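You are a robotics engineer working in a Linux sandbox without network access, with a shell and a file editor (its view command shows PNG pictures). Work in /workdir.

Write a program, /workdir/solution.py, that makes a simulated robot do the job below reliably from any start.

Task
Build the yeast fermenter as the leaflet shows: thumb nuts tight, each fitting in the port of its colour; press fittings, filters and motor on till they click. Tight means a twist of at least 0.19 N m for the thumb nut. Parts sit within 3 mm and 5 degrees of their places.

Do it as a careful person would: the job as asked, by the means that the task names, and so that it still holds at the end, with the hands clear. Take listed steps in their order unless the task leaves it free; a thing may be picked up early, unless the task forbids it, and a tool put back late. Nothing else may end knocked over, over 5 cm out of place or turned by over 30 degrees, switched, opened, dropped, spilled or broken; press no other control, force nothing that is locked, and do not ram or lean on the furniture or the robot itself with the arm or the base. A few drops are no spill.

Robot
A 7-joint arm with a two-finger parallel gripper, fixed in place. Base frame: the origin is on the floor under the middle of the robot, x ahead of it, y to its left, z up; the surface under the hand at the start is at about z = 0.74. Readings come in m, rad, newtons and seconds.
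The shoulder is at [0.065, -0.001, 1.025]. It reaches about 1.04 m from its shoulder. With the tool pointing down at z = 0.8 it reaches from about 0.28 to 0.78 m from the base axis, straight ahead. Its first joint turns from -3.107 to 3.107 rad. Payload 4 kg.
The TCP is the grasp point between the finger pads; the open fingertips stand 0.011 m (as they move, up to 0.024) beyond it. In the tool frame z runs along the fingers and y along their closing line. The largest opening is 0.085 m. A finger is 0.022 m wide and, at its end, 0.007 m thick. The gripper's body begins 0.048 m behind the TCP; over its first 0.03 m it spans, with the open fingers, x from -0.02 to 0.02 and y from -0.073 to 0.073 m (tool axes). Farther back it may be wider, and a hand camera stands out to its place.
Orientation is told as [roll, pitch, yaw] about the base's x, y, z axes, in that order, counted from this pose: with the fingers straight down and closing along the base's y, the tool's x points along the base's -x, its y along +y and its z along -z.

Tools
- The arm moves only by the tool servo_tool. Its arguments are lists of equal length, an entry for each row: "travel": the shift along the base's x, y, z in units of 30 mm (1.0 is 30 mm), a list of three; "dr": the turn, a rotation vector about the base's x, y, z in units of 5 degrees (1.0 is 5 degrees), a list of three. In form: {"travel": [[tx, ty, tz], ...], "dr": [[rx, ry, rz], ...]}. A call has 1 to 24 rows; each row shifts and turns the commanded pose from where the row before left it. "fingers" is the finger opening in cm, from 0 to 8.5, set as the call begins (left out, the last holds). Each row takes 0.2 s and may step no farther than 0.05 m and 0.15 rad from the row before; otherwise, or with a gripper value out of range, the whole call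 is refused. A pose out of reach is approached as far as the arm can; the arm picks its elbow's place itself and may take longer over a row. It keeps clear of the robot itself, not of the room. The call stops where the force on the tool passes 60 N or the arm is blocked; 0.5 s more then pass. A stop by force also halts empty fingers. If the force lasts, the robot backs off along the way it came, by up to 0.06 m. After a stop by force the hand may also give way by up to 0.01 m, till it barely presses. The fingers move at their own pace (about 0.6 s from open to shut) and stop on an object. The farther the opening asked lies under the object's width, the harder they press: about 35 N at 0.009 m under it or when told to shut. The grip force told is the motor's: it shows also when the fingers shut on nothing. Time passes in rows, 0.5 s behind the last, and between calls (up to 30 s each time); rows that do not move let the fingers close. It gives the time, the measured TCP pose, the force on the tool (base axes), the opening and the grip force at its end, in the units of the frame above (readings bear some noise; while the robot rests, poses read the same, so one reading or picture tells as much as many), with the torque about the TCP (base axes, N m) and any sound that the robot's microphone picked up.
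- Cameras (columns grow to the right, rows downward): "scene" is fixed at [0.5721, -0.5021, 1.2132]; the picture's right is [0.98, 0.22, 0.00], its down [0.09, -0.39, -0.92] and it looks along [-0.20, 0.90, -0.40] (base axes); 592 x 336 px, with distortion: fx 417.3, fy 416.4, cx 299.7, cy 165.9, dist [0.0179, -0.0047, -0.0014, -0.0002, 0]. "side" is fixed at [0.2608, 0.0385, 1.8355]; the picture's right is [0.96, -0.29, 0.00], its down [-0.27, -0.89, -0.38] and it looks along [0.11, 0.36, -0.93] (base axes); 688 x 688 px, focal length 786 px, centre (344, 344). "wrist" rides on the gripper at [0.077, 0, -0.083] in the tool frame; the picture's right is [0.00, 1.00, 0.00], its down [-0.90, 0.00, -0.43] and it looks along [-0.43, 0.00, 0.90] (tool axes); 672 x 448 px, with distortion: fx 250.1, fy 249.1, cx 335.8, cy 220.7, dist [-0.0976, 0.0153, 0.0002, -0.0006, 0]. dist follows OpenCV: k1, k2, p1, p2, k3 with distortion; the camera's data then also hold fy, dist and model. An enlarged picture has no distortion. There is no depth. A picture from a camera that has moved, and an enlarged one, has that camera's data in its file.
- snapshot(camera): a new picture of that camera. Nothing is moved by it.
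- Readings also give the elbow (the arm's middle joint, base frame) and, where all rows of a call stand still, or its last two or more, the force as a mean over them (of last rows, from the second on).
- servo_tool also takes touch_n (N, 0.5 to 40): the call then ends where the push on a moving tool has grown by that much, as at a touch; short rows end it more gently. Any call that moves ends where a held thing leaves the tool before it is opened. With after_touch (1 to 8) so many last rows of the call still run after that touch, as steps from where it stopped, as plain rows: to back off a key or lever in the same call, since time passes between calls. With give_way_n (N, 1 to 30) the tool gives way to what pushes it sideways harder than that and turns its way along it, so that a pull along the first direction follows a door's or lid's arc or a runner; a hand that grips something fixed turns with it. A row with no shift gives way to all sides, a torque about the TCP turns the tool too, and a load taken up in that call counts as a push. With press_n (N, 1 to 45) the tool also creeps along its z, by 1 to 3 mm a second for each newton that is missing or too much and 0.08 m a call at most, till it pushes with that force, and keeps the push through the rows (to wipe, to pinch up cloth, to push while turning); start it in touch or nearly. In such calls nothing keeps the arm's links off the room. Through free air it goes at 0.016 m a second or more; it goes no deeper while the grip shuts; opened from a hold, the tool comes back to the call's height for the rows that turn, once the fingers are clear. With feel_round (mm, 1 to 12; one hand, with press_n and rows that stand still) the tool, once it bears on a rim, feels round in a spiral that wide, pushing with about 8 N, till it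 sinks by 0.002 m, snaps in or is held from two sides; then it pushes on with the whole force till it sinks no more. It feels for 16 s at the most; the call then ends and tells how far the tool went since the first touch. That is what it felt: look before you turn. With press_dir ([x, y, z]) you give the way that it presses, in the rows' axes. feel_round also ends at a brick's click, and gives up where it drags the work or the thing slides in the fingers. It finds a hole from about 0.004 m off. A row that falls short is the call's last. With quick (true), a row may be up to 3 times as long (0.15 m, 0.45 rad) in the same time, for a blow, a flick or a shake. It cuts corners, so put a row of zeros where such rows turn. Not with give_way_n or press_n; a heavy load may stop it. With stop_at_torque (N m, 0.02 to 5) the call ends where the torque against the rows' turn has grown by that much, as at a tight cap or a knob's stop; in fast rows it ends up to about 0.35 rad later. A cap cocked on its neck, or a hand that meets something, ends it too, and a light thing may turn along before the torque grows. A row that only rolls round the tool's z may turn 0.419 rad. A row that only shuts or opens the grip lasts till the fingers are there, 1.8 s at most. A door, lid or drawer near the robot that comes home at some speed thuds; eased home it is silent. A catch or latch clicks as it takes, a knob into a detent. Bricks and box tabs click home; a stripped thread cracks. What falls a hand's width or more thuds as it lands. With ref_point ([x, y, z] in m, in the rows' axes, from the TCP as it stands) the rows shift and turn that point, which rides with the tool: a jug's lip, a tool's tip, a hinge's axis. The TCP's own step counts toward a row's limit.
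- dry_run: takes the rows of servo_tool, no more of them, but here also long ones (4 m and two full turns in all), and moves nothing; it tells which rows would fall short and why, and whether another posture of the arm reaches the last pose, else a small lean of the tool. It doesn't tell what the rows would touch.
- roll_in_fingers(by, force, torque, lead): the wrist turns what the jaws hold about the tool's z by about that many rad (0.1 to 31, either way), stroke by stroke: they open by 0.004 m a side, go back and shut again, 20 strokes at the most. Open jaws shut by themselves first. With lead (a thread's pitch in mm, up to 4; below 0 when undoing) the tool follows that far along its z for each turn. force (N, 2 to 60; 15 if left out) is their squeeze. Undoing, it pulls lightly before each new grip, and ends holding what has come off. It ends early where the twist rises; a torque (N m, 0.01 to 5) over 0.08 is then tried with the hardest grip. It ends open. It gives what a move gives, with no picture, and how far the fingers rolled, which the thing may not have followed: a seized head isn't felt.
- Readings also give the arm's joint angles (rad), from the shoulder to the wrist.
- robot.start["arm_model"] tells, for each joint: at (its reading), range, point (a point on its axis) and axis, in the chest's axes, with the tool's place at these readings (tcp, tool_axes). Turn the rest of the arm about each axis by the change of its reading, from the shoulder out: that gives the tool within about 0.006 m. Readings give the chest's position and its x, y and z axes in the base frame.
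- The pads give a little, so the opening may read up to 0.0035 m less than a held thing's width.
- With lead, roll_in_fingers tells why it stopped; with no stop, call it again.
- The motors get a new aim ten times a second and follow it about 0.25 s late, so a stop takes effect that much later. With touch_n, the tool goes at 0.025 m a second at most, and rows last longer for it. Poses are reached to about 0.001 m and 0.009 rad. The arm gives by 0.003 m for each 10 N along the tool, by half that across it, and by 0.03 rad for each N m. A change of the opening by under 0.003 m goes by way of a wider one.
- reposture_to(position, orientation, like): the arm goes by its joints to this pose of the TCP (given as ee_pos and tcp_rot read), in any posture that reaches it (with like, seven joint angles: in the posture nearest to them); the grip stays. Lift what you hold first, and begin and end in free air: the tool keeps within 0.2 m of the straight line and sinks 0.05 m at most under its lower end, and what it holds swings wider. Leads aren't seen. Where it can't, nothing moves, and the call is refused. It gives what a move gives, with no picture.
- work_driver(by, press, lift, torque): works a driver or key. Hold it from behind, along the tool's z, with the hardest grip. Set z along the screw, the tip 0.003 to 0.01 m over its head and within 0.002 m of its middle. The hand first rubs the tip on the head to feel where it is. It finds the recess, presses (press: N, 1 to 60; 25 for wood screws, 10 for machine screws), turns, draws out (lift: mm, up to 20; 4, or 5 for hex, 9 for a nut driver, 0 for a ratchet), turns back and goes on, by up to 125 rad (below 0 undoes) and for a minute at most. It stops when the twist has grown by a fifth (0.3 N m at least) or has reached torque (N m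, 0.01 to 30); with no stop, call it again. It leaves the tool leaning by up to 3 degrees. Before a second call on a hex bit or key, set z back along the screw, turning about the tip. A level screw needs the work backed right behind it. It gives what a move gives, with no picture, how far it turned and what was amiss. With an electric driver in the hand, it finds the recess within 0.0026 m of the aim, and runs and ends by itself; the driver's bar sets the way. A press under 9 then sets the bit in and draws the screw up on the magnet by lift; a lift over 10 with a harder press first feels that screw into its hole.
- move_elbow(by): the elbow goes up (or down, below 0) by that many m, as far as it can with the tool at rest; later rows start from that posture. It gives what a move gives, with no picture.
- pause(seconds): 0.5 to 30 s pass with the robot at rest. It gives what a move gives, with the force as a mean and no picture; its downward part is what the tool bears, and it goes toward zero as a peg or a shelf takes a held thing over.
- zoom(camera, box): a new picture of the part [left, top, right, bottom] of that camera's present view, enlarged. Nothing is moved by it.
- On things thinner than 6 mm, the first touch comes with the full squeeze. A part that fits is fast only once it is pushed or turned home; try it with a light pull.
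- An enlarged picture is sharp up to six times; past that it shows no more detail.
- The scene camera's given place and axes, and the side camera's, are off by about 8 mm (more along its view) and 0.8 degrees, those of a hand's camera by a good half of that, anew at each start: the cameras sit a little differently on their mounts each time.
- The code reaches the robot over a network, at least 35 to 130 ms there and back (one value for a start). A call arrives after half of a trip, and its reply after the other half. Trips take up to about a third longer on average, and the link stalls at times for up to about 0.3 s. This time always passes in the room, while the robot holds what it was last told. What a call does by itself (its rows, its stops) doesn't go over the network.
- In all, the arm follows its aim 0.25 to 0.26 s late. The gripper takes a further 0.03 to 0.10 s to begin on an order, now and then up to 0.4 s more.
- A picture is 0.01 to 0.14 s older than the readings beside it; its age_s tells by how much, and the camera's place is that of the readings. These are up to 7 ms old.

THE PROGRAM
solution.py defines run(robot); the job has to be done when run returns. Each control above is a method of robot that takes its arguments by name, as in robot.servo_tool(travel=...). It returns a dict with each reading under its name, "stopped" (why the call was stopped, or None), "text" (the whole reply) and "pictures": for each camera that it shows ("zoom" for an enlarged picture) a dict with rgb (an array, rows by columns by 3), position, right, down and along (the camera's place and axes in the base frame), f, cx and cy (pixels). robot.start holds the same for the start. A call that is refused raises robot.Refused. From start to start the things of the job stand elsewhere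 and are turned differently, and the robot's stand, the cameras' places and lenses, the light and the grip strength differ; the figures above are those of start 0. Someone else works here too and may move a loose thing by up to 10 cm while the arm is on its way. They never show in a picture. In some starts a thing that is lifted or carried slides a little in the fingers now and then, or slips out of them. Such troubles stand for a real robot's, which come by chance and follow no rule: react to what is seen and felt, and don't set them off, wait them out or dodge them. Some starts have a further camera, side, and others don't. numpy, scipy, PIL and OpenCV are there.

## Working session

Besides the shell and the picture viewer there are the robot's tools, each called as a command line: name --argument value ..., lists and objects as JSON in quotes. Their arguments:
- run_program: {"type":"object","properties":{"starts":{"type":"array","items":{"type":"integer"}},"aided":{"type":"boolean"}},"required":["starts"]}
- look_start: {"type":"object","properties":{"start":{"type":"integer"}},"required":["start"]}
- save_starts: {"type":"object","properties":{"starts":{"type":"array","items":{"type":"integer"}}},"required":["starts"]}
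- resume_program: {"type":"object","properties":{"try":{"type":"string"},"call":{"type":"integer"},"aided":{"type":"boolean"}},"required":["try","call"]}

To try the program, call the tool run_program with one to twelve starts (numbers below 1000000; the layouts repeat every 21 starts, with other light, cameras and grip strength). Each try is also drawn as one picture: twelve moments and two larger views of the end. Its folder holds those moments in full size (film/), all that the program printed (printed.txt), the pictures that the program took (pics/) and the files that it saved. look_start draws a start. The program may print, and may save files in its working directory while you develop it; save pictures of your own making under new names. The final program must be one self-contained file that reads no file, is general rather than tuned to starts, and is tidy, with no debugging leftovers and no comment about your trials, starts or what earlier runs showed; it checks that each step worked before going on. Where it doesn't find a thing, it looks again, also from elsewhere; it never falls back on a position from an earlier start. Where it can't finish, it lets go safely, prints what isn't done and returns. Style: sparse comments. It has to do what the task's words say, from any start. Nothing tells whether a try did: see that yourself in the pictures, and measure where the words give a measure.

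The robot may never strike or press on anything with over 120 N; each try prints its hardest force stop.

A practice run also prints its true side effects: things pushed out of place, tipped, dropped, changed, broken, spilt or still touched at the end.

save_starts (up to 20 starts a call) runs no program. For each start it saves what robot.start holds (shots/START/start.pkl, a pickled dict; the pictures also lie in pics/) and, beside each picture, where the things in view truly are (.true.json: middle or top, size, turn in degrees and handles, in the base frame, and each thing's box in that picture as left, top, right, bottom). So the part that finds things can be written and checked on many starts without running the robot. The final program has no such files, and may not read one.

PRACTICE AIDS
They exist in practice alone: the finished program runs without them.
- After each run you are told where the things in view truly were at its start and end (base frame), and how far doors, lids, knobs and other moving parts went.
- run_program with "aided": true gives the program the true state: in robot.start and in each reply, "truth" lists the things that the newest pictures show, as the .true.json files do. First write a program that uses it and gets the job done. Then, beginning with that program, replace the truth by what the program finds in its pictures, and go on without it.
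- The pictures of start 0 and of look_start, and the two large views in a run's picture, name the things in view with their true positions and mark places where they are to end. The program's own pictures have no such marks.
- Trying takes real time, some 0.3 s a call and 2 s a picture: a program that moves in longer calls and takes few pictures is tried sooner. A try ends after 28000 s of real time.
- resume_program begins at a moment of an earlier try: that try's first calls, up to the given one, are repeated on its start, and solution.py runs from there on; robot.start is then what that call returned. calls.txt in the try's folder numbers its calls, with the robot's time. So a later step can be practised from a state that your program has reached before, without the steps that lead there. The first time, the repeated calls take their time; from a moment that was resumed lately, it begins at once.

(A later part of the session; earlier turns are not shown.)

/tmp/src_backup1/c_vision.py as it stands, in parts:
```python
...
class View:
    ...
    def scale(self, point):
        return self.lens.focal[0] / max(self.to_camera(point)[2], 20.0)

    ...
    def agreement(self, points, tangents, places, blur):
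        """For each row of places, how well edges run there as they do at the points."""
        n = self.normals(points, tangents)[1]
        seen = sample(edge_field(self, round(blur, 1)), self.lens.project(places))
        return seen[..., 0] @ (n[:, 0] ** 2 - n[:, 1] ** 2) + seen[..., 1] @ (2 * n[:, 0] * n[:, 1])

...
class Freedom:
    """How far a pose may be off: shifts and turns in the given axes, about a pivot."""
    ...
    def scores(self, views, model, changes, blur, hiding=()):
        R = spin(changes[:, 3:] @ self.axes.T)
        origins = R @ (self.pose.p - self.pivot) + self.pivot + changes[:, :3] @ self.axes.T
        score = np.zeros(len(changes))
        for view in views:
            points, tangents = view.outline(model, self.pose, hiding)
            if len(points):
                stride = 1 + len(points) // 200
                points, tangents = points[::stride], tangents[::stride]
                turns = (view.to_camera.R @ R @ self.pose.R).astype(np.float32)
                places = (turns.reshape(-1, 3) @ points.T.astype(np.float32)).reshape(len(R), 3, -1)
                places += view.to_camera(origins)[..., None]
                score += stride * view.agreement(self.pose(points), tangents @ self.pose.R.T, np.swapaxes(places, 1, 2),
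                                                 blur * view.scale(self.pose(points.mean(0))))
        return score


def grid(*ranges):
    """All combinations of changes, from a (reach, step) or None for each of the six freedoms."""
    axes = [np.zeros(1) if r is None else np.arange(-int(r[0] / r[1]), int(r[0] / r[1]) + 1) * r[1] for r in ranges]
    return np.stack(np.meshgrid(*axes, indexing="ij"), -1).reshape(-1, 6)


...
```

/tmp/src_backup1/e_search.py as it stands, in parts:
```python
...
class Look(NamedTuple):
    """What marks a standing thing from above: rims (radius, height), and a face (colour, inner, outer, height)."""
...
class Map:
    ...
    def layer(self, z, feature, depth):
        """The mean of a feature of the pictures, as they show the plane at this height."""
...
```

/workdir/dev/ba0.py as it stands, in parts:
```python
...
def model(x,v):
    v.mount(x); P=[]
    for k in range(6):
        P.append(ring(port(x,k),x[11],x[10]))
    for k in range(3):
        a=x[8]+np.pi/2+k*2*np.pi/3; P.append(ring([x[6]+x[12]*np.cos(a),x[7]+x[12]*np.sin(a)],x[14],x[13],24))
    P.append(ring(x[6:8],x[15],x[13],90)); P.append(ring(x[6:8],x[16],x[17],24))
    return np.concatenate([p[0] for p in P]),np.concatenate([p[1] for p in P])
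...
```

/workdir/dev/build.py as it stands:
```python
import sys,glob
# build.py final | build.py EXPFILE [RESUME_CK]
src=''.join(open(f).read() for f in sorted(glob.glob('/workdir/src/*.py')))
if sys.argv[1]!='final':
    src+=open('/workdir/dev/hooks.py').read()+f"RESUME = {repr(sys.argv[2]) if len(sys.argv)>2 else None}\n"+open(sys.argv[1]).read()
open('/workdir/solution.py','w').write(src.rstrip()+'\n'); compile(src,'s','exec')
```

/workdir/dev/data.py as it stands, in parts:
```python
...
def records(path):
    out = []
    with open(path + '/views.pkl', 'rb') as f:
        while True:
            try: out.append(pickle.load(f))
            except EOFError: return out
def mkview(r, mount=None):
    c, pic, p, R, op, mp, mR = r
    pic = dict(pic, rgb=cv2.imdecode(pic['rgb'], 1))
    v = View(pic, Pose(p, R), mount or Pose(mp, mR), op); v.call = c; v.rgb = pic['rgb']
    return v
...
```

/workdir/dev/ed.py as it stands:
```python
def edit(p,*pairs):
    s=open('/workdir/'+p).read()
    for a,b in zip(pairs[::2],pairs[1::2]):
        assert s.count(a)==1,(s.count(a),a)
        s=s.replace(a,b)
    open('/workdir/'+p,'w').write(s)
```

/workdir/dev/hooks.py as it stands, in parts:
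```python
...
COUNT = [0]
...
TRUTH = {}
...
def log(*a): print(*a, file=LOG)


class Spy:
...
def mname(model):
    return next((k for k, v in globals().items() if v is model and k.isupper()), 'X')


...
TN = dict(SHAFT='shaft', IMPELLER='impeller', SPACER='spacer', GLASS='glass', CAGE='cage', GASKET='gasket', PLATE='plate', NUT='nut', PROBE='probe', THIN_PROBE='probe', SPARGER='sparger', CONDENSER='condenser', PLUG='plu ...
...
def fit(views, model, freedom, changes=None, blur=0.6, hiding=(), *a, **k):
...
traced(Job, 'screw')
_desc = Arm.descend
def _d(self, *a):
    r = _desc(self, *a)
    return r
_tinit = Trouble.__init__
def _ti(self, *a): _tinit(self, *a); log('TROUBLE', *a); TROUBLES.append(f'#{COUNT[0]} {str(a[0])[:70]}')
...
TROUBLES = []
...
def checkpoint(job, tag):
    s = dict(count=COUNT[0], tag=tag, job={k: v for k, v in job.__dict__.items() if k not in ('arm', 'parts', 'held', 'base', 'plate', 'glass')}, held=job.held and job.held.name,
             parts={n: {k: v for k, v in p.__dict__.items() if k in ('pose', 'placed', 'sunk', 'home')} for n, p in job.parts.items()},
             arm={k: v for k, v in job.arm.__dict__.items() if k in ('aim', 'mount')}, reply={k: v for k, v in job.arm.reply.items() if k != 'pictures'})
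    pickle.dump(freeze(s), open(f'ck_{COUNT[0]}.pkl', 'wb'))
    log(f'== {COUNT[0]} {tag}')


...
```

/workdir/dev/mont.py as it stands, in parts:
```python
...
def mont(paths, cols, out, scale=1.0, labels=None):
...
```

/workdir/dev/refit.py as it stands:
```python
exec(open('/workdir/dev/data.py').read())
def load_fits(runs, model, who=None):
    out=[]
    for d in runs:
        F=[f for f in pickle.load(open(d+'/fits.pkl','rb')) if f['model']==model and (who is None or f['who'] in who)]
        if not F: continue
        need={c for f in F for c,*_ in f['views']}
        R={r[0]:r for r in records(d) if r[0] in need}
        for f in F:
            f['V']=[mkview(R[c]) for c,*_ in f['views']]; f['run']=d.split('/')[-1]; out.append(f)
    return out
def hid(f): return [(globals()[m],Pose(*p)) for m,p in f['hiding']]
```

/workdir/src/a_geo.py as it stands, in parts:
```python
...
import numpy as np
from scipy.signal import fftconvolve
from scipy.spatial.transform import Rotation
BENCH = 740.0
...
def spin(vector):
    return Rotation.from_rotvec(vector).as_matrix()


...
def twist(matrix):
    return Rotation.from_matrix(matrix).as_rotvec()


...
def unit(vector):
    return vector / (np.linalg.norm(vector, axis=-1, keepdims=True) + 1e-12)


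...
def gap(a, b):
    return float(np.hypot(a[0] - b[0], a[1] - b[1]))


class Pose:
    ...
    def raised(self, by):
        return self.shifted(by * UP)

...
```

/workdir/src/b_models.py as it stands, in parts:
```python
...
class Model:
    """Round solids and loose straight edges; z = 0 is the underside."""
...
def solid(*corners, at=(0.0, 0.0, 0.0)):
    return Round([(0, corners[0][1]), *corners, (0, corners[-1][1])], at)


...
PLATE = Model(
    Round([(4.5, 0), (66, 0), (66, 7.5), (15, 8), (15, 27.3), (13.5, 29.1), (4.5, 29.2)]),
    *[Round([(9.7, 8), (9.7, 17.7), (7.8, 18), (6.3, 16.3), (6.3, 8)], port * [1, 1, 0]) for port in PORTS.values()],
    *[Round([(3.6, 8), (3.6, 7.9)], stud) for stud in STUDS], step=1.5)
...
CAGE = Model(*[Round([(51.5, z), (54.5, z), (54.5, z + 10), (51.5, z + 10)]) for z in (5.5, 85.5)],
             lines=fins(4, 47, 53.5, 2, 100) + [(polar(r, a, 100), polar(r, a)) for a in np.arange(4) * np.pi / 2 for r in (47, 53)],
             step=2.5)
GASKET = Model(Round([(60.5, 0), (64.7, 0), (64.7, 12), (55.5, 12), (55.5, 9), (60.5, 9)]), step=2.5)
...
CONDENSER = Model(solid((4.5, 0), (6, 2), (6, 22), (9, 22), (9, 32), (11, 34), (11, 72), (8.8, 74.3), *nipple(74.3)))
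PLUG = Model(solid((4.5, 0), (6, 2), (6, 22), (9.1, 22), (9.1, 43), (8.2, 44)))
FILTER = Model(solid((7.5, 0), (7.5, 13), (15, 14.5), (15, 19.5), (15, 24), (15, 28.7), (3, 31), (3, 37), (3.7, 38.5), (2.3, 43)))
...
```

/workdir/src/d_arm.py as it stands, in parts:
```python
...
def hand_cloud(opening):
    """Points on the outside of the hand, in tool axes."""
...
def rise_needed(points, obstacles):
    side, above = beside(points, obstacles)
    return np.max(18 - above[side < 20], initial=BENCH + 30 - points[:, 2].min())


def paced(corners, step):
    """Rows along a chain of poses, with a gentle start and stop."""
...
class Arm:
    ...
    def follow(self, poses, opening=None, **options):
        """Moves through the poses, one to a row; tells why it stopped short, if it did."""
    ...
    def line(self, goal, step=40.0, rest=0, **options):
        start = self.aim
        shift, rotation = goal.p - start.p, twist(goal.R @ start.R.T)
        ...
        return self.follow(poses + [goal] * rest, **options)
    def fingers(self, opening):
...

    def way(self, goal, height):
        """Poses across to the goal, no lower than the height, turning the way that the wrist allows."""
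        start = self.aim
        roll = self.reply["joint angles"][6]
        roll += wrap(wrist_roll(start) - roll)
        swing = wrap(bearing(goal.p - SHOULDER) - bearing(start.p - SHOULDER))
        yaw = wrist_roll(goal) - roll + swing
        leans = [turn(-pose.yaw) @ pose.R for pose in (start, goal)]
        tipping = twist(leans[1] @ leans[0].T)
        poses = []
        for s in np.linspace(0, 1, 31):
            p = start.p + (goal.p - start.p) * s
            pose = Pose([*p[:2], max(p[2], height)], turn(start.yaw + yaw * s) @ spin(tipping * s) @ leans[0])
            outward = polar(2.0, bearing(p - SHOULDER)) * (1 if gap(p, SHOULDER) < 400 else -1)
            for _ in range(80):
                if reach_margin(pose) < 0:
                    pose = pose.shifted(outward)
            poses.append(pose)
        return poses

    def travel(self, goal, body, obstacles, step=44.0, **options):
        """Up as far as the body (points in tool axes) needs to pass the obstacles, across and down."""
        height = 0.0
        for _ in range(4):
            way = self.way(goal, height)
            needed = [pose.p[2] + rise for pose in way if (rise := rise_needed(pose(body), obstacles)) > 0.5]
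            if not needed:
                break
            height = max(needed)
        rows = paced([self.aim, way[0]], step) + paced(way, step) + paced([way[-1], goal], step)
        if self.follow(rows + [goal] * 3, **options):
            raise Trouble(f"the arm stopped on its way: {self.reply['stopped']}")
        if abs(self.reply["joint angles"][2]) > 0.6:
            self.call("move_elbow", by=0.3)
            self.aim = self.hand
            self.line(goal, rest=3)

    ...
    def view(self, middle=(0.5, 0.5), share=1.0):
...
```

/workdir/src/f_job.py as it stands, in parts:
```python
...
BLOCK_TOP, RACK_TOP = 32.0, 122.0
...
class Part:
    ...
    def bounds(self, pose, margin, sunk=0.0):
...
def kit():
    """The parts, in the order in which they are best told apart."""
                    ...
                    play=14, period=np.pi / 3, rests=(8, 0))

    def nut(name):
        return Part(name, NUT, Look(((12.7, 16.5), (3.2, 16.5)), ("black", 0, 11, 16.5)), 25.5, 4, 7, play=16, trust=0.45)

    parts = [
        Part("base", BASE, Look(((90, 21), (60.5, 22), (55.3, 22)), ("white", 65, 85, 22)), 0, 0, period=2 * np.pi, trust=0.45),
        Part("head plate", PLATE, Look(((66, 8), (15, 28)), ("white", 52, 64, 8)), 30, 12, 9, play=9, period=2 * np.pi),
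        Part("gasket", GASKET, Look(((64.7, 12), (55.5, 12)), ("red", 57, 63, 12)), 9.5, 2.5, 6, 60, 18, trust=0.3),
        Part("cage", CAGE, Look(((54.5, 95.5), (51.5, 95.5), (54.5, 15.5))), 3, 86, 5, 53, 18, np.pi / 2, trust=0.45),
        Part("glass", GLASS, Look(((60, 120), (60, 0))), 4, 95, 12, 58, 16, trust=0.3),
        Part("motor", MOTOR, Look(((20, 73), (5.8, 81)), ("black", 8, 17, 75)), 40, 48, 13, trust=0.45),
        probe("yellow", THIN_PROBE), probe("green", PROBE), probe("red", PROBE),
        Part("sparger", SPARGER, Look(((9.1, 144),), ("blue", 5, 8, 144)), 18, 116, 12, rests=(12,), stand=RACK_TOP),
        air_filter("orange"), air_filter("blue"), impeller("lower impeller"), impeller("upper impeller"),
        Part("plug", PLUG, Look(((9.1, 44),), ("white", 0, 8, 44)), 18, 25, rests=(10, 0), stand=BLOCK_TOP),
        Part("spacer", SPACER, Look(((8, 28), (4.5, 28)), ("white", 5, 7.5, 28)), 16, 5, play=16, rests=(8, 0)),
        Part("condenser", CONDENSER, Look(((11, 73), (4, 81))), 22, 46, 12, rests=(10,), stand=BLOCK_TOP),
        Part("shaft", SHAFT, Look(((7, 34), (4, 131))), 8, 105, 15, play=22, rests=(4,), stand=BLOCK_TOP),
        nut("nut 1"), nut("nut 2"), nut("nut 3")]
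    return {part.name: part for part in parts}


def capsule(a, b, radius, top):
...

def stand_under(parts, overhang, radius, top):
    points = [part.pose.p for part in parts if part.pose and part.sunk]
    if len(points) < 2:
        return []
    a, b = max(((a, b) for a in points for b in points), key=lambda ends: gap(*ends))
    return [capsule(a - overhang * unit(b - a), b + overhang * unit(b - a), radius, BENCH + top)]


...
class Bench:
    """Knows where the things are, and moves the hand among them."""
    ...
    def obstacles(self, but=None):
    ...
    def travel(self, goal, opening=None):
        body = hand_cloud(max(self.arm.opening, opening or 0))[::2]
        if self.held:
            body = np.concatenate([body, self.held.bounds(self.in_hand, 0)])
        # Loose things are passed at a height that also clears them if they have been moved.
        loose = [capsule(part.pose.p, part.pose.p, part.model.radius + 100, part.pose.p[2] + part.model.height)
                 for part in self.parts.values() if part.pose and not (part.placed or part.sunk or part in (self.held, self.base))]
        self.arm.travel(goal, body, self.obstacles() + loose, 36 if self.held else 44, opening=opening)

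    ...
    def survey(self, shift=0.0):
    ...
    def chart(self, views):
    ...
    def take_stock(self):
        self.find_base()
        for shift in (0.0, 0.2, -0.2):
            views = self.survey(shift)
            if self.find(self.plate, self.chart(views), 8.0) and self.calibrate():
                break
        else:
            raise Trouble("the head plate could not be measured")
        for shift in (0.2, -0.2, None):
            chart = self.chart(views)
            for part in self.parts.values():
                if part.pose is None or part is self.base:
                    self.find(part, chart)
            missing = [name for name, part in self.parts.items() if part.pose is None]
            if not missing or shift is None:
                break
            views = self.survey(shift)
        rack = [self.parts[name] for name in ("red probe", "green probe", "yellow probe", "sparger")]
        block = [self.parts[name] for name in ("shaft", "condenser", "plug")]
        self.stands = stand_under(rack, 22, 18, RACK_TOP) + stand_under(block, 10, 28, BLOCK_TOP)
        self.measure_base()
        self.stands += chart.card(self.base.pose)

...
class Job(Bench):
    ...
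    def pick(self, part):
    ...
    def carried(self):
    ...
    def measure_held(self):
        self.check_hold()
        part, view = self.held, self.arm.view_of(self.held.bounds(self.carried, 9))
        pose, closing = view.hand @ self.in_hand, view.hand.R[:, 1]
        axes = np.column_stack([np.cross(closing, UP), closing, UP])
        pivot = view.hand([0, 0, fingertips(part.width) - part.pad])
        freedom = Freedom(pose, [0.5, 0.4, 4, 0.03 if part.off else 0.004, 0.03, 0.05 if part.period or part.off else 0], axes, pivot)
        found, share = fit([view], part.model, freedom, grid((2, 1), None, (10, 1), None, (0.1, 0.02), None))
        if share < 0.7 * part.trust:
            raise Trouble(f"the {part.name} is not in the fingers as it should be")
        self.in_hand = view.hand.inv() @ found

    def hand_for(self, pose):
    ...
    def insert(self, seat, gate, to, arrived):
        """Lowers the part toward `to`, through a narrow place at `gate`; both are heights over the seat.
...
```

```bash
cd /workdir; cp -r src /tmp/src_backup2; cat > /tmp/e.py <<'E'
import sys; sys.path.insert(0,'/workdir/dev')
from ed import edit
edit('src/b_models.py',
 "PLUG = Model(solid((4.5, 0), (6, 2), (6, 22), (9.1, 22), (9.1, 43), (8.2, 44)))",
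 "PLUG = Model(solid((4.5, 0), (6, 2), (6, 22), (9.3, 22), (9.3, 41), (8.3, 42)))")
edit('src/d_arm.py',
 '''    def way(self, goal, height):
        """Poses across to the goal, no lower than the height, turning the way that the wrist allows."""''',
 '''    def way(self, goal, heights):
        """Poses across to the goal at these heights, turning the way that the wrist allows."""''',
 '''        for s in np.linspace(0, 1, 31):
            p = start.p + (goal.p - start.p) * s
            pose = Pose([*p[:2], max(p[2], height)], turn''',
 '''        for s, z in zip(np.linspace(0, 1, len(heights)), heights):
            p = start.p + (goal.p - start.p) * s
            pose = Pose([*p[:2], z], turn''',
 '''    def travel(self, goal, body, obstacles, step=44.0, **options):
        """Up as far as the body (points in tool axes) needs to pass the obstacles, across and down."""
        height = 0.0
        for _ in range(4):
            way = self.way(goal, height)
            needed = [pose.p[2] + rise for pose in way if (rise := rise_needed(pose(body), obstacles)) > 0.5]
            if not needed:
                break
            height = max(needed)
        rows = paced([self.aim, way[0]], step) + paced(way, step) + paced([way[-1], goal], step)
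        if self.follow(rows + [goal] * 3, **options):
''',
 '''    def travel(self, goal, body, obstacles, laden, **options):
        """Takes the body (points in tool axes) over the obstacles; a load goes calmly and no higher than it must."""
        heights = np.linspace(self.aim.p[2], goal.p[2], 31)
        if laden:
            heights[:] = heights.min()
        for _ in range(4):
            way = self.way(goal, heights)
            rises = np.array([rise_needed(pose(body), obstacles) for pose in way])
            if rises.max() < 0.5:
                break
            needed = maximum_filter1d((heights + rises) * (rises > 0), 3 if laden else 61)
            heights = np.maximum(heights, needed)
        heights = np.minimum(np.maximum.accumulate(heights), np.maximum.accumulate(heights[::-1])[::-1])
        way = self.way(goal, heights)
        legs = [[self.aim, *way, goal]] if laden else [[self.aim, way[0]], way, [way[-1], goal]]
        rows = [row for leg in legs for row in paced(leg, 22 if laden else 44)]
        if self.follow(rows + [goal] * 3, **options):
''',
 "initial=BENCH + 30 - points[:, 2].min())", "initial=BENCH + 20 - points[:, 2].min())")
edit('src/a_geo.py', "from scipy.signal", "from scipy.ndimage import maximum_filter1d\nfrom scipy.signal")
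edit('src/f_job.py',
 "self.obstacles() + loose, 36 if self.held else 44, opening=opening)", "self.obstacles() + loose, bool(self.held), opening=opening)",
 '''9.5, 2.5, 6, 60, 18, trust=0.3)''', '''9.5, 6.5, 3, 60, 18, trust=0.3)''',
 '''Look(((9.1, 44),), ("white", 0, 8, 44)), 18, 25,''', '''Look(((9.3, 42),), ("white", 0, 8, 42)), 18, 25,''',
 '''def stand_under(parts, overhang, radius, top):
    points = [part.pose.p for part in parts if part.pose and part.sunk]
    if len(points) < 2:
        return []
    a, b = max(((a, b) for a in points for b in points), key=lambda ends: gap(*ends))
    return [capsule(a - overhang * unit(b - a), b + overhang * unit(b - a), radius, BENCH + top)]
''',
 '''def rack_under(parts):
    points = [part.pose.p for part in parts if part.pose and part.sunk]
    if len(points) < 2:
        return []
    a, b = max(((a, b) for a in points for b in points), key=lambda ends: gap(*ends))
    return [capsule(a - 22 * unit(b - a), b + 22 * unit(b - a), 18, BENCH + RACK_TOP)]


def block_under(parts):
    """The parts are given in the order of the block's holes."""
    holes = {hole: part.pose.p for hole, part in enumerate(parts) if part.pose and part.sunk}
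    if len(holes) < 2:
        return []
    pitch, first = np.polyfit(list(holes), list(holes.values()), 1)
    return [capsule(first - 0.2 * pitch, first + 2.2 * pitch, 27, BENCH + BLOCK_TOP)]
''',
 "stand_under(rack, 22, 18, RACK_TOP) + stand_under(block, 10, 28, BLOCK_TOP)", "rack_under(rack) + block_under(block)",
 '''        found, share = fit([view], part.model, freedom, grid((2, 1), None, (10, 1), None, (0.1, 0.02), None))
''',
 '''        changes = grid((2, 1), None, (10, 1), None, (0.1, 0.02), (0.3, 0.02) if part is self.plate else None)
        found, share = fit([view], part.model, freedom, changes)
''')
E
python3 /tmp/e.py; cat > /tmp/t.py <<'E'
exec(open('/workdir/dev/refit.py').read())
F=load_fits([f'runs/018_start{s}' for s in (1,5,7,9,11,13)],'PLATE',('measure_held',))
seen=set()
for f in F:
    k=(f['run'],f['views'][0][0]//40)
    if k in seen: continue
    seen.add(k)
    st=Pose(*f['start']); sp=f['spread'].copy(); sp[5]=0.15; fr=Freedom(st,sp,f['axes'],f['pivot']); t=time.time()
    p,s=fit(f['V'],PLATE,fr,grid((2,1),None,(10,1),None,(0.1,0.02),(0.3,0.02)))
    tr=[t for t in f['truth'] if 'plate' in t['name']][0]
    print(f['run'],f['views'][0][0],f"{f['share']:.2f}->{s:.2f}",f['axes'].T@(p.p-st.p),np.degrees(f['axes'].T@twist(p.R@st.R.T)),'err',p([0,11.3,14.6])-np.array(tr['centre'])*1000,f"yaw {np.degrees(p.yaw)%360:.1f}",tr['turn'] if 'turn' in tr else tr.keys(),f'{time.time()-t:.1f}s')
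E
python3 /tmp/t.py
```

```text
Traceback (most recent call last):
  File "/tmp/t.py", line 9, in <module>
    p,s=fit(f['V'],PLATE,fr,grid((2,1),None,(10,1),None,(0.1,0.02),(0.3,0.02)))
        ~~~^^^^^^^^^^^^^^^^^^^^^^^^^^^^^^^^^^^^^^^^^^^^^^^^^^^^^^^^^^^^^^^^^^^^
  File "<string>", line 416, in fit
  File "<string>", line 378, in scores
  File "<string>", line 324, in agreement
  File "<string>", line 260, in sample
cv2.error: OpenCV(4.12.0) /io/opencv/modules/imgproc/src/imgwarp.cpp:1713: error: (-215:Assertion failed) dst.cols < SHRT_MAX && dst.rows < SHRT_MAX && src.cols < SHRT_MAX && src.rows < SHRT_MAX in function 'remap'
```

```bash
cd /workdir; cat > /tmp/e.py <<'E'
import sys; sys.path.insert(0,'/workdir/dev')
from ed import edit
edit('src/c_vision.py',
 '''                places = (turns.reshape(-1, 3) @ points.T.astype(np.float32)).reshape(len(R), 3, -1)
                places += view.to_camera(origins)[..., None]
                score += stride * view.agreement(self.pose(points), tangents @ self.pose.R.T, np.swapaxes(places, 1, 2),
                                                 blur * view.scale(self.pose(points.mean(0))))
''',
 '''                for rows in np.array_split(np.arange(len(R)), 1 + len(R) // 2000):
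                    places = (turns[rows].reshape(-1, 3) @ points.T.astype(np.float32)).reshape(len(rows), 3, -1)
                    places += view.to_camera(origins[rows])[..., None]
                    score[rows] += stride * view.agreement(self.pose(points), tangents @ self.pose.R.T, np.swapaxes(places, 1, 2),
                                                           blur * view.scale(self.pose(points.mean(0))))
''')
E
python3 /tmp/e.py; python3 /tmp/t.py
```

```text
018_start1 191 0.80->0.80 [-0.04 -0.13  0.48] [ 0.09 -0.3   0.27] err [ 0.11 -0.36  0.3 ] yaw 270.6 dict_keys(['name', 'centre', 'size', 'yaw', 'tilt', 'foot_top_z']) 1.0s
018_start5 258 0.48->0.83 [0.24 0.05 0.34] [-0.01 -0.5   6.45] err [-0.34 -0.02  0.59] yaw 276.3 dict_keys(['name', 'centre', 'size', 'yaw', 'tilt', 'foot_top_z']) 1.2s
018_start5 282 0.52->0.83 [-0.04 -0.01 -0.16] [ 0.05 -0.79  5.58] err [-0.49 -0.03  0.91] yaw 275.8 dict_keys(['name', 'centre', 'size', 'yaw', 'tilt', 'foot_top_z']) 1.3s
018_start5 321 0.57->0.85 [-0.13  0.   -0.13] [ 0.08 -0.26  5.32] err [ 0.19 -0.61  0.45] yaw 275.5 dict_keys(['name', 'centre', 'size', 'yaw', 'tilt', 'foot_top_z']) 1.2s
018_start5 360 0.51->0.80 [-0.06 -0.07 -0.07] [ 0.08 -0.4   4.69] err [-0.14 -0.27  1.42] yaw 274.9 dict_keys(['name', 'centre', 'size', 'yaw', 'tilt', 'foot_top_z']) 1.1s
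018_start7 159 0.50->0.79 [ 0.28  0.13 -0.86] [ 0.21 -0.42  7.45] err [0.27 0.41 0.4 ] yaw 232.6 dict_keys(['name', 'centre', 'size', 'yaw', 'tilt', 'foot_top_z']) 1.0s
018_start7 164 0.51->0.80 [ 0.05  0.16 -0.54] [ 0.17 -0.38  7.16] err [-0.11  0.01 -0.13] yaw 232.6 dict_keys(['name', 'centre', 'size', 'yaw', 'tilt', 'foot_top_z']) 1.0s
018_start7 200 0.55->0.83 [ 0.04  0.03 -0.55] [ 0.06 -0.31  5.9 ] err [ 0.09 -0.31  0.26] yaw 230.7 dict_keys(['name', 'centre', 'size', 'yaw', 'tilt', 'foot_top_z']) 0.9s
018_start7 241 0.50->0.80 [-0.54  0.09  0.1 ] [ 0.06 -0.34  5.55] err [-0.31 -0.03 -0.16] yaw 230.7 dict_keys(['name', 'centre', 'size', 'yaw', 'tilt', 'foot_top_z']) 1.0s
018_start7 282 0.51->0.79 [-0.15 -0.   -0.41] [ 0.41 -0.14  4.15] err [-0.03 -0.07  0.32] yaw 228.7 dict_keys(['name', 'centre', 'size', 'yaw', 'tilt', 'foot_top_z']) 1.0s
018_start9 235 0.48->0.80 [-0.72  0.08  0.01] [ 0.24 -0.06  6.67] err [ 0.04 -0.31  1.13] yaw 276.8 dict_keys(['name', 'centre', 'size', 'yaw', 'tilt', 'foot_top_z']) 0.9s
018_start9 241 0.48->0.81 [-0.3   0.08 -0.14] [ 0.11 -0.37  6.22] err [ 0.17 -0.12  0.12] yaw 276.3 dict_keys(['name', 'centre', 'size', 'yaw', 'tilt', 'foot_top_z']) 0.9s
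018_start9 284 0.48->0.79 [-0.12  0.26 -0.26] [ 0.08 -0.19  4.29] err [-0.05 -0.65  0.37] yaw 274.6 dict_keys(['name', 'centre', 'size', 'yaw', 'tilt', 'foot_top_z']) 0.9s
018_start9 320 0.47->0.78 [-0.13  0.01 -0.14] [-0.07 -0.48  4.54] err [ 0.14 -0.5   0.78] yaw 274.9 dict_keys(['name', 'centre', 'size', 'yaw', 'tilt', 'foot_top_z']) 1.0s
018_start9 363 0.46->0.78 [-0.21  0.11  0.15] [-0.12 -0.35  4.69] err [-0.02 -0.09  1.13] yaw 274.6 dict_keys(['name', 'centre', 'size', 'yaw', 'tilt', 'foot_top_z']) 1.0s
018_start9 404 0.46->0.79 [-0.22  0.21 -0.21] [ 0.03 -0.03  4.76] err [-0.03 -0.33  1.23] yaw 275.0 dict_keys(['name', 'centre', 'size', 'yaw', 'tilt', 'foot_top_z']) 1.1s
018_start11 203 0.49->0.81 [ 0.18  0.15 -0.43] [ 0.13 -1.05  7.49] err [ 0.05 -0.71 -0.04] yaw 322.4 dict_keys(['name', 'centre', 'size', 'yaw', 'tilt', 'foot_top_z']) 1.1s
018_start11 240 0.48->0.80 [-0.25 -0.05 -0.13] [0.16 0.09 5.56] err [ 0.1  -0.52  0.07] yaw 320.4 dict_keys(['name', 'centre', 'size', 'yaw', 'tilt', 'foot_top_z']) 1.0s
018_start13 155 0.79->0.79 [ 0.05 -0.04  0.27] [ 0.09 -0.46  0.35] err [-0.42 -0.12  0.81] yaw 315.5 dict_keys(['name', 'centre', 'size', 'yaw', 'tilt', 'foot_top_z']) 1.0s
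```

```bash
cd /workdir; cat > /tmp/e.py <<'E'
import sys; sys.path.insert(0,'/workdir/dev')
from ed import edit
edit('src/f_job.py',
 '''        freedom = Freedom(pose, [0.5, 0.4, 4, 0.03 if part.off else 0.004, 0.03, 0.05 if part.period or part.off else 0], axes, pivot)
''','''        freedom = Freedom(pose, [0.5, 0.4, 4, 0.03 if part.off else 0.004, 0.03, 0.1 if part.period or part.off else 0], axes, pivot)
''')
edit('dev/hooks.py','''_desc = Arm.descend
def _d(self, *a):
    r = _desc(self, *a)
    return r
''','')
E
python3 /tmp/e.py; cat > dev/exp11.py <<'E'
def run(robot):
    rng = np.random.default_rng(int(abs(robot.start['ee_pos'][0] * 1e4)))
    pickle.dump(robot.start.get('truth'), open('truth.pkl', 'wb'))
    job = Job(Spy(robot)); arm = job.arm
    job.take_stock(); checkpoint(job, 'stock')
    names = ['shaft', 'lower impeller', 'spacer', 'nut 1', 'nut 2', 'nut 3', 'plug', 'condenser', 'orange filter', 'blue filter',
             rng.choice(['red probe', 'yellow probe']), rng.choice(['green probe', 'sparger']), 'motor', 'gasket', 'cage']
    for name in names:
        part = job.parts[str(name)]
        try:
            home = part.pose.p.copy()
            job.pick(part)
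            h = rng.choice([25, 70, 120, 170])
            f = rng.uniform(0.1, 0.6) if not part.sunk else rng.uniform(0.3, 0.6)
            p = home + (job.base.pose.p - home) * f
            if gap(p, job.base.pose.p) < 100 + part.model.radius: p = home + (job.base.pose.p - home) * 0.1
            tilt = rng.normal(0, 0.07, 3) * [1, 1, 0]
            goal = job.hand_for(Pose([*p[:2], BENCH + h], spin(tilt) @ job.carried.R))
            body = np.concatenate([hand_cloud(85), part.bounds(job.in_hand, 0)])
            goal = goal.raised(max(rise_needed(goal(body), job.obstacles()) - 8, 0))
            job.travel(goal)
            at = job.carried.p
            arm.heard = ''
            arm.follow([arm.aim] * 8, part.opening + 8)
            job.held = None; part.pose = None
            arm.line(arm.aim.raised(60 if at[2] > 850 else 140), rest=4)
            arm.view()
            ts = [t for t in TRUTH.get(COUNT[0], []) if TN.get(mname(part.model), '?') in t['name']]
            t = min(ts, key=lambda t: gap(np.array(t['centre']) * 1000, at)) if ts else None
            log('DROP', name, f'h={at[2]-BENCH:.0f}', at[:2], t and (round(gap(np.array(t['centre']) * 1000, at)), t['centre'], t['tilt']), re.findall('heard.*', arm.heard))
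            if t: part.pose = Pose([t['centre'][0] * 1000, t['centre'][1] * 1000, BENCH]) if part.model in (CAGE, GASKET) else None
        except Trouble:
            if job.held: arm.fingers(part.opening); job.held = None
            arm.line(arm.aim.raised(60))
    checkpoint(job, 'survey')
    job.survey()
    checkpoint(job, 'end')
    pickle.dump(TRUTH, open('truths.pkl', 'wb'))
    print('done', TROUBLES[:4])
E
python3 dev/build.py dev/exp11.py
```

```text
(no output)
```

run_program --starts '[2,4,8,10]' --aided true

```text
start 2: the program ran to its end; ended at 462 s after 221 calls; force stops 0; side effects: ferm cage on the floor; ferm motor on the floor; picture: runs/019_start2/film.png
truly, at the start (base frame, m): stirrer shaft middle [0.542, 0.279, 0.811], turned -37.0 degrees; impeller middle [0.466, 0.202, 0.755], turned -45.0 degrees; impeller middle [0.523, 0.146, 0.755], turned -45.0 degrees; spacer sleeve middle [0.565, 0.103, 0.762], turned -45.0 degrees; glass cylinder middle [0.345, 0.643, 0.8], turned 135.0 degrees; baffle cage middle [0.223, 0.733, 0.79], turned -56.0 degrees; rim gasket middle [0.069, 0.622, 0.746], turned -46.0 degrees; head plate middle [0.223, 0.485, 0.754], turned -39.0 degrees; thumb nut middle [0.378, 0.154, 0.748], turned 79.0 degrees; thumb nut middle [0.373, 0.543, 0.748], turned 50.0 degrees; thumb nut middle [0.381, 0.236, 0.748], turned -78.0 degrees; acidity probe middle [0.624, 0.366, 0.829], turned -44.0 degrees; oxygen probe middle [0.66, 0.331, 0.829], turned -44.0 degrees; temperature probe middle [0.696, 0.296, 0.829], turned -44.0 degrees; sparger tube middle [0.731, 0.261, 0.829], turned -44.0 degrees; condenser middle [0.586, 0.246, 0.792], turned -37.0 degrees
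truly, at the end (base frame, m): stirrer shaft middle [0.439, 0.245, 0.746], turned -61.0 degrees; impeller middle [0.468, 0.228, 0.755], turned -54.0 degrees; impeller middle [0.522, 0.145, 0.755], turned -67.0 degrees; spacer sleeve middle [0.492, 0.248, 0.747], turned -145.0 degrees; glass cylinder middle [0.347, 0.642, 0.8], turned 137.0 degrees; baffle cage middle [0.433, 0.2, 0.055], turned 126.0 degrees; rim gasket middle [0.211, 0.526, 0.76], turned -46.0 degrees; head plate middle [0.223, 0.485, 0.754], turned -39.0 degrees; thumb nut middle [0.387, 0.176, 0.748], turned 9.0 degrees; thumb nut middle [0.386, 0.519, 0.748], turned 56.0 degrees; thumb nut middle [0.347, 0.378, 0.748], turned -100.0 degrees; acidity probe middle [0.552, 0.364, 0.766], turned -126.0 degrees; oxygen probe middle [0.66, 0.331, 0.829], turned -44.0 degrees; temperature probe middle [0.696, 0.296, 0.829], turned -44.0 degrees; sparger tube middle [0.561, 0.331, 0.761], turned -73.0 degrees; condenser middle [0.601, 0.188, 0.751], turned 45.0 degrees
done []

start 4: the program ran to its end; ended at 481 s after 232 calls; force stops 0; side effects: ferm nut0 on the floor; picture: runs/019_start4/film.png
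truly, at the start (base frame, m): stirrer shaft middle [0.548, 0.219, 0.811], turned -45.0 degrees; impeller middle [0.46, 0.085, 0.755], turned -43.0 degrees; impeller middle [0.518, 0.031, 0.755], turned -43.0 degrees; spacer sleeve middle [0.562, -0.01, 0.762], turned -43.0 degrees; glass cylinder middle [0.332, 0.566, 0.8], turned -21.0 degrees; baffle cage middle [0.197, 0.666, 0.79], turned -123.0 degrees; rim gasket middle [0.059, 0.502, 0.746], turned 140.0 degrees; head plate middle [0.222, 0.381, 0.754], turned -46.0 degrees; thumb nut middle [0.358, 0.224, 0.748], turned 51.0 degrees; thumb nut middle [0.416, 0.164, 0.748], turned 44.0 degrees; thumb nut middle [0.363, 0.143, 0.748], turned -121.0 degrees; acidity probe middle [0.685, 0.21, 0.829], turned -47.0 degrees; oxygen probe middle [0.719, 0.174, 0.829], turned -47.0 degrees; temperature probe middle [0.753, 0.137, 0.829], turned -47.0 degrees; sparger tube middle [0.788, 0.101, 0.829], turned -47.0 degrees; condenser middle [0.587, 0.18, 0.792], turned -45.0 degrees
truly, at the end (base frame, m): stirrer shaft middle [0.486, 0.127, 0.746], turned -88.0 degrees; impeller middle [0.46, 0.085, 0.755], turned -43.0 degrees; impeller middle [0.484, 0.186, 0.747], turned -47.0 degrees; spacer sleeve middle [0.721, 0.063, 0.747], turned 174.0 degrees; glass cylinder middle [0.332, 0.566, 0.8], turned -21.0 degrees; baffle cage middle [0.023, 0.576, 0.793], turned -14.0 degrees; rim gasket middle [0.269, 0.427, 0.76], turned 147.0 degrees; head plate middle [0.222, 0.381, 0.754], turned -46.0 degrees; thumb nut middle [0.356, 0.075, 0.008], turned 29.0 degrees; thumb nut middle [0.421, 0.181, 0.748], turned 65.0 degrees; thumb nut middle [0.364, 0.163, 0.748], turned -172.0 degrees; acidity probe middle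 [0.521, 0.254, 0.748], turned 130.0 degrees; oxygen probe middle [0.719, 0.174, 0.829], turned -47.0 degrees; temperature probe middle [0.754, 0.138, 0.829], turned -47.0 degrees; sparger tube middle [0.622, 0.09, 0.748], turned 108.0 degrees; condenser middle [0.632, 0.189, 0.751], turned -134.0 degrees
done []

start 8: the program ran to its end; ended at 452 s after 222 calls; force stops 0; side effects: ferm cage on the floor; picture: runs/019_start8/film.png
truly, at the start (base frame, m): stirrer shaft middle [0.491, -0.141, 0.811], turned -79.0 degrees; impeller middle [0.394, -0.11, 0.755], turned -90.0 degrees; impeller middle [0.394, -0.19, 0.755], turned -90.0 degrees; spacer sleeve middle [0.393, -0.25, 0.762], turned -90.0 degrees; glass cylinder middle [0.605, 0.254, 0.8], turned -97.0 degrees; baffle cage middle [0.546, 0.442, 0.79], turned 16.0 degrees; rim gasket middle [0.342, 0.49, 0.746], turned -83.0 degrees; head plate middle [0.378, 0.298, 0.754], turned -85.0 degrees; thumb nut middle [0.323, -0.002, 0.748], turned 92.0 degrees; thumb nut middle [0.327, 0.055, 0.748], turned 8.0 degrees; thumb nut middle [0.633, -0.003, 0.748], turned -120.0 degrees; acidity probe middle [0.674, -0.092, 0.829], turned -103.0 degrees; oxygen probe middle [0.662, -0.14, 0.829], turned -103.0 degrees; temperature probe middle [0.651, -0.189, 0.829], turned -103.0 degrees; sparger tube middle [0.639, -0.238, 0.829], turned -103.0 degrees; condenser middle [0.502, -0.195, 0.792], turned -79.0 degrees
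truly, at the end (base frame, m): stirrer shaft middle [0.571, -0.061, 0.746], turned 61.0 degrees; impeller middle [0.393, -0.11, 0.755], turned -90.0 degrees; impeller middle [0.411, -0.147, 0.755], turned -91.0 degrees; spacer sleeve middle [0.412, -0.203, 0.755], turned 173.0 degrees; glass cylinder middle [0.608, 0.252, 0.8], turned -97.0 degrees; baffle cage middle [0.283, 2.15, 0.055], turned -62.0 degrees; rim gasket middle [0.43, 0.251, 0.755], turned -71.0 degrees; head plate middle [0.377, 0.298, 0.754], turned -85.0 degrees; thumb nut middle [0.39, 0.101, 0.748], turned 35.0 degrees; thumb nut middle [0.341, 0.044, 0.748], turned 3.0 degrees; thumb nut middle [0.621, 0.123, 0.751], turned -158.0 degrees; acidity probe middle [0.674, -0.092, 0.829], turned -103.0 degrees; oxygen probe middle [0.557, -0.109, 0.755], turned 57.0 degrees; temperature probe middle [0.576, -0.082, 0.751], turned 8.0 degrees; sparger tube middle [0.639, -0.238, 0.829], turned -103.0 degrees; condenser middle [0.505, -0.068, 0.751], turned -77.0 degrees
done []

start 10: the program ran to its end; ended at 466 s after 227 calls; force stops 0; side effects: ferm nut2 on the floor; picture: runs/019_start10/film.png
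truly, at the start (base frame, m): stirrer shaft middle [0.501, 0.28, 0.811], turned -28.0 degrees; impeller middle [0.377, 0.212, 0.755], turned -45.0 degrees; impeller middle [0.433, 0.156, 0.755], turned -45.0 degrees; spacer sleeve middle [0.476, 0.113, 0.762], turned -45.0 degrees; glass cylinder middle [0.279, 0.656, 0.8], turned -42.0 degrees; baffle cage middle [0.124, 0.766, 0.79], turned -105.0 degrees; rim gasket middle [-0.014, 0.625, 0.746], turned -30.0 degrees; head plate middle [0.143, 0.526, 0.754], turned -49.0 degrees; thumb nut middle [0.6, 0.472, 0.748], turned -82.0 degrees; thumb nut middle [0.4, 0.627, 0.748], turned -126.0 degrees; thumb nut middle [0.211, 0.357, 0.748], turned 87.0 degrees; acidity probe middle [0.642, 0.382, 0.829], turned -39.0 degrees; oxygen probe middle [0.681, 0.351, 0.829], turned -39.0 degrees; temperature probe middle [0.72, 0.32, 0.829], turned -39.0 degrees; sparger tube middle [0.759, 0.289, 0.829], turned -39.0 degrees; condenser middle [0.549, 0.254, 0.792], turned -28.0 degrees
truly, at the end (base frame, m): stirrer shaft middle [0.5, 0.336, 0.746], turned 126.0 degrees; impeller middle [0.377, 0.213, 0.755], turned -45.0 degrees; impeller middle [0.427, 0.209, 0.755], turned -44.0 degrees; spacer sleeve middle [0.417, 0.364, 0.747], turned 168.0 degrees; glass cylinder middle [0.279, 0.656, 0.8], turned -42.0 degrees; baffle cage middle [0.123, 0.751, 0.79], turned -101.0 degrees; rim gasket middle [0.155, 0.556, 0.757], turned -29.0 degrees; head plate middle [0.143, 0.526, 0.754], turned -49.0 degrees; thumb nut middle [0.527, 0.482, 0.751], turned -93.0 degrees; thumb nut middle [0.336, 0.744, 0.752], turned -158.0 degrees; thumb nut middle [0.253, 0.526, 0.008], turned 156.0 degrees; acidity probe middle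 [0.436, 0.407, 0.769], turned -99.0 degrees; oxygen probe middle [0.681, 0.351, 0.829], turned -39.0 degrees; temperature probe middle [0.72, 0.32, 0.829], turned -39.0 degrees; sparger tube middle [0.72, 0.287, 0.753], turned -122.0 degrees; condenser middle [0.476, 0.37, 0.751], turned 2.0 degrees
done ['#201 the arm stopped on its way: stopped in row 8: the held thing left the ']
```

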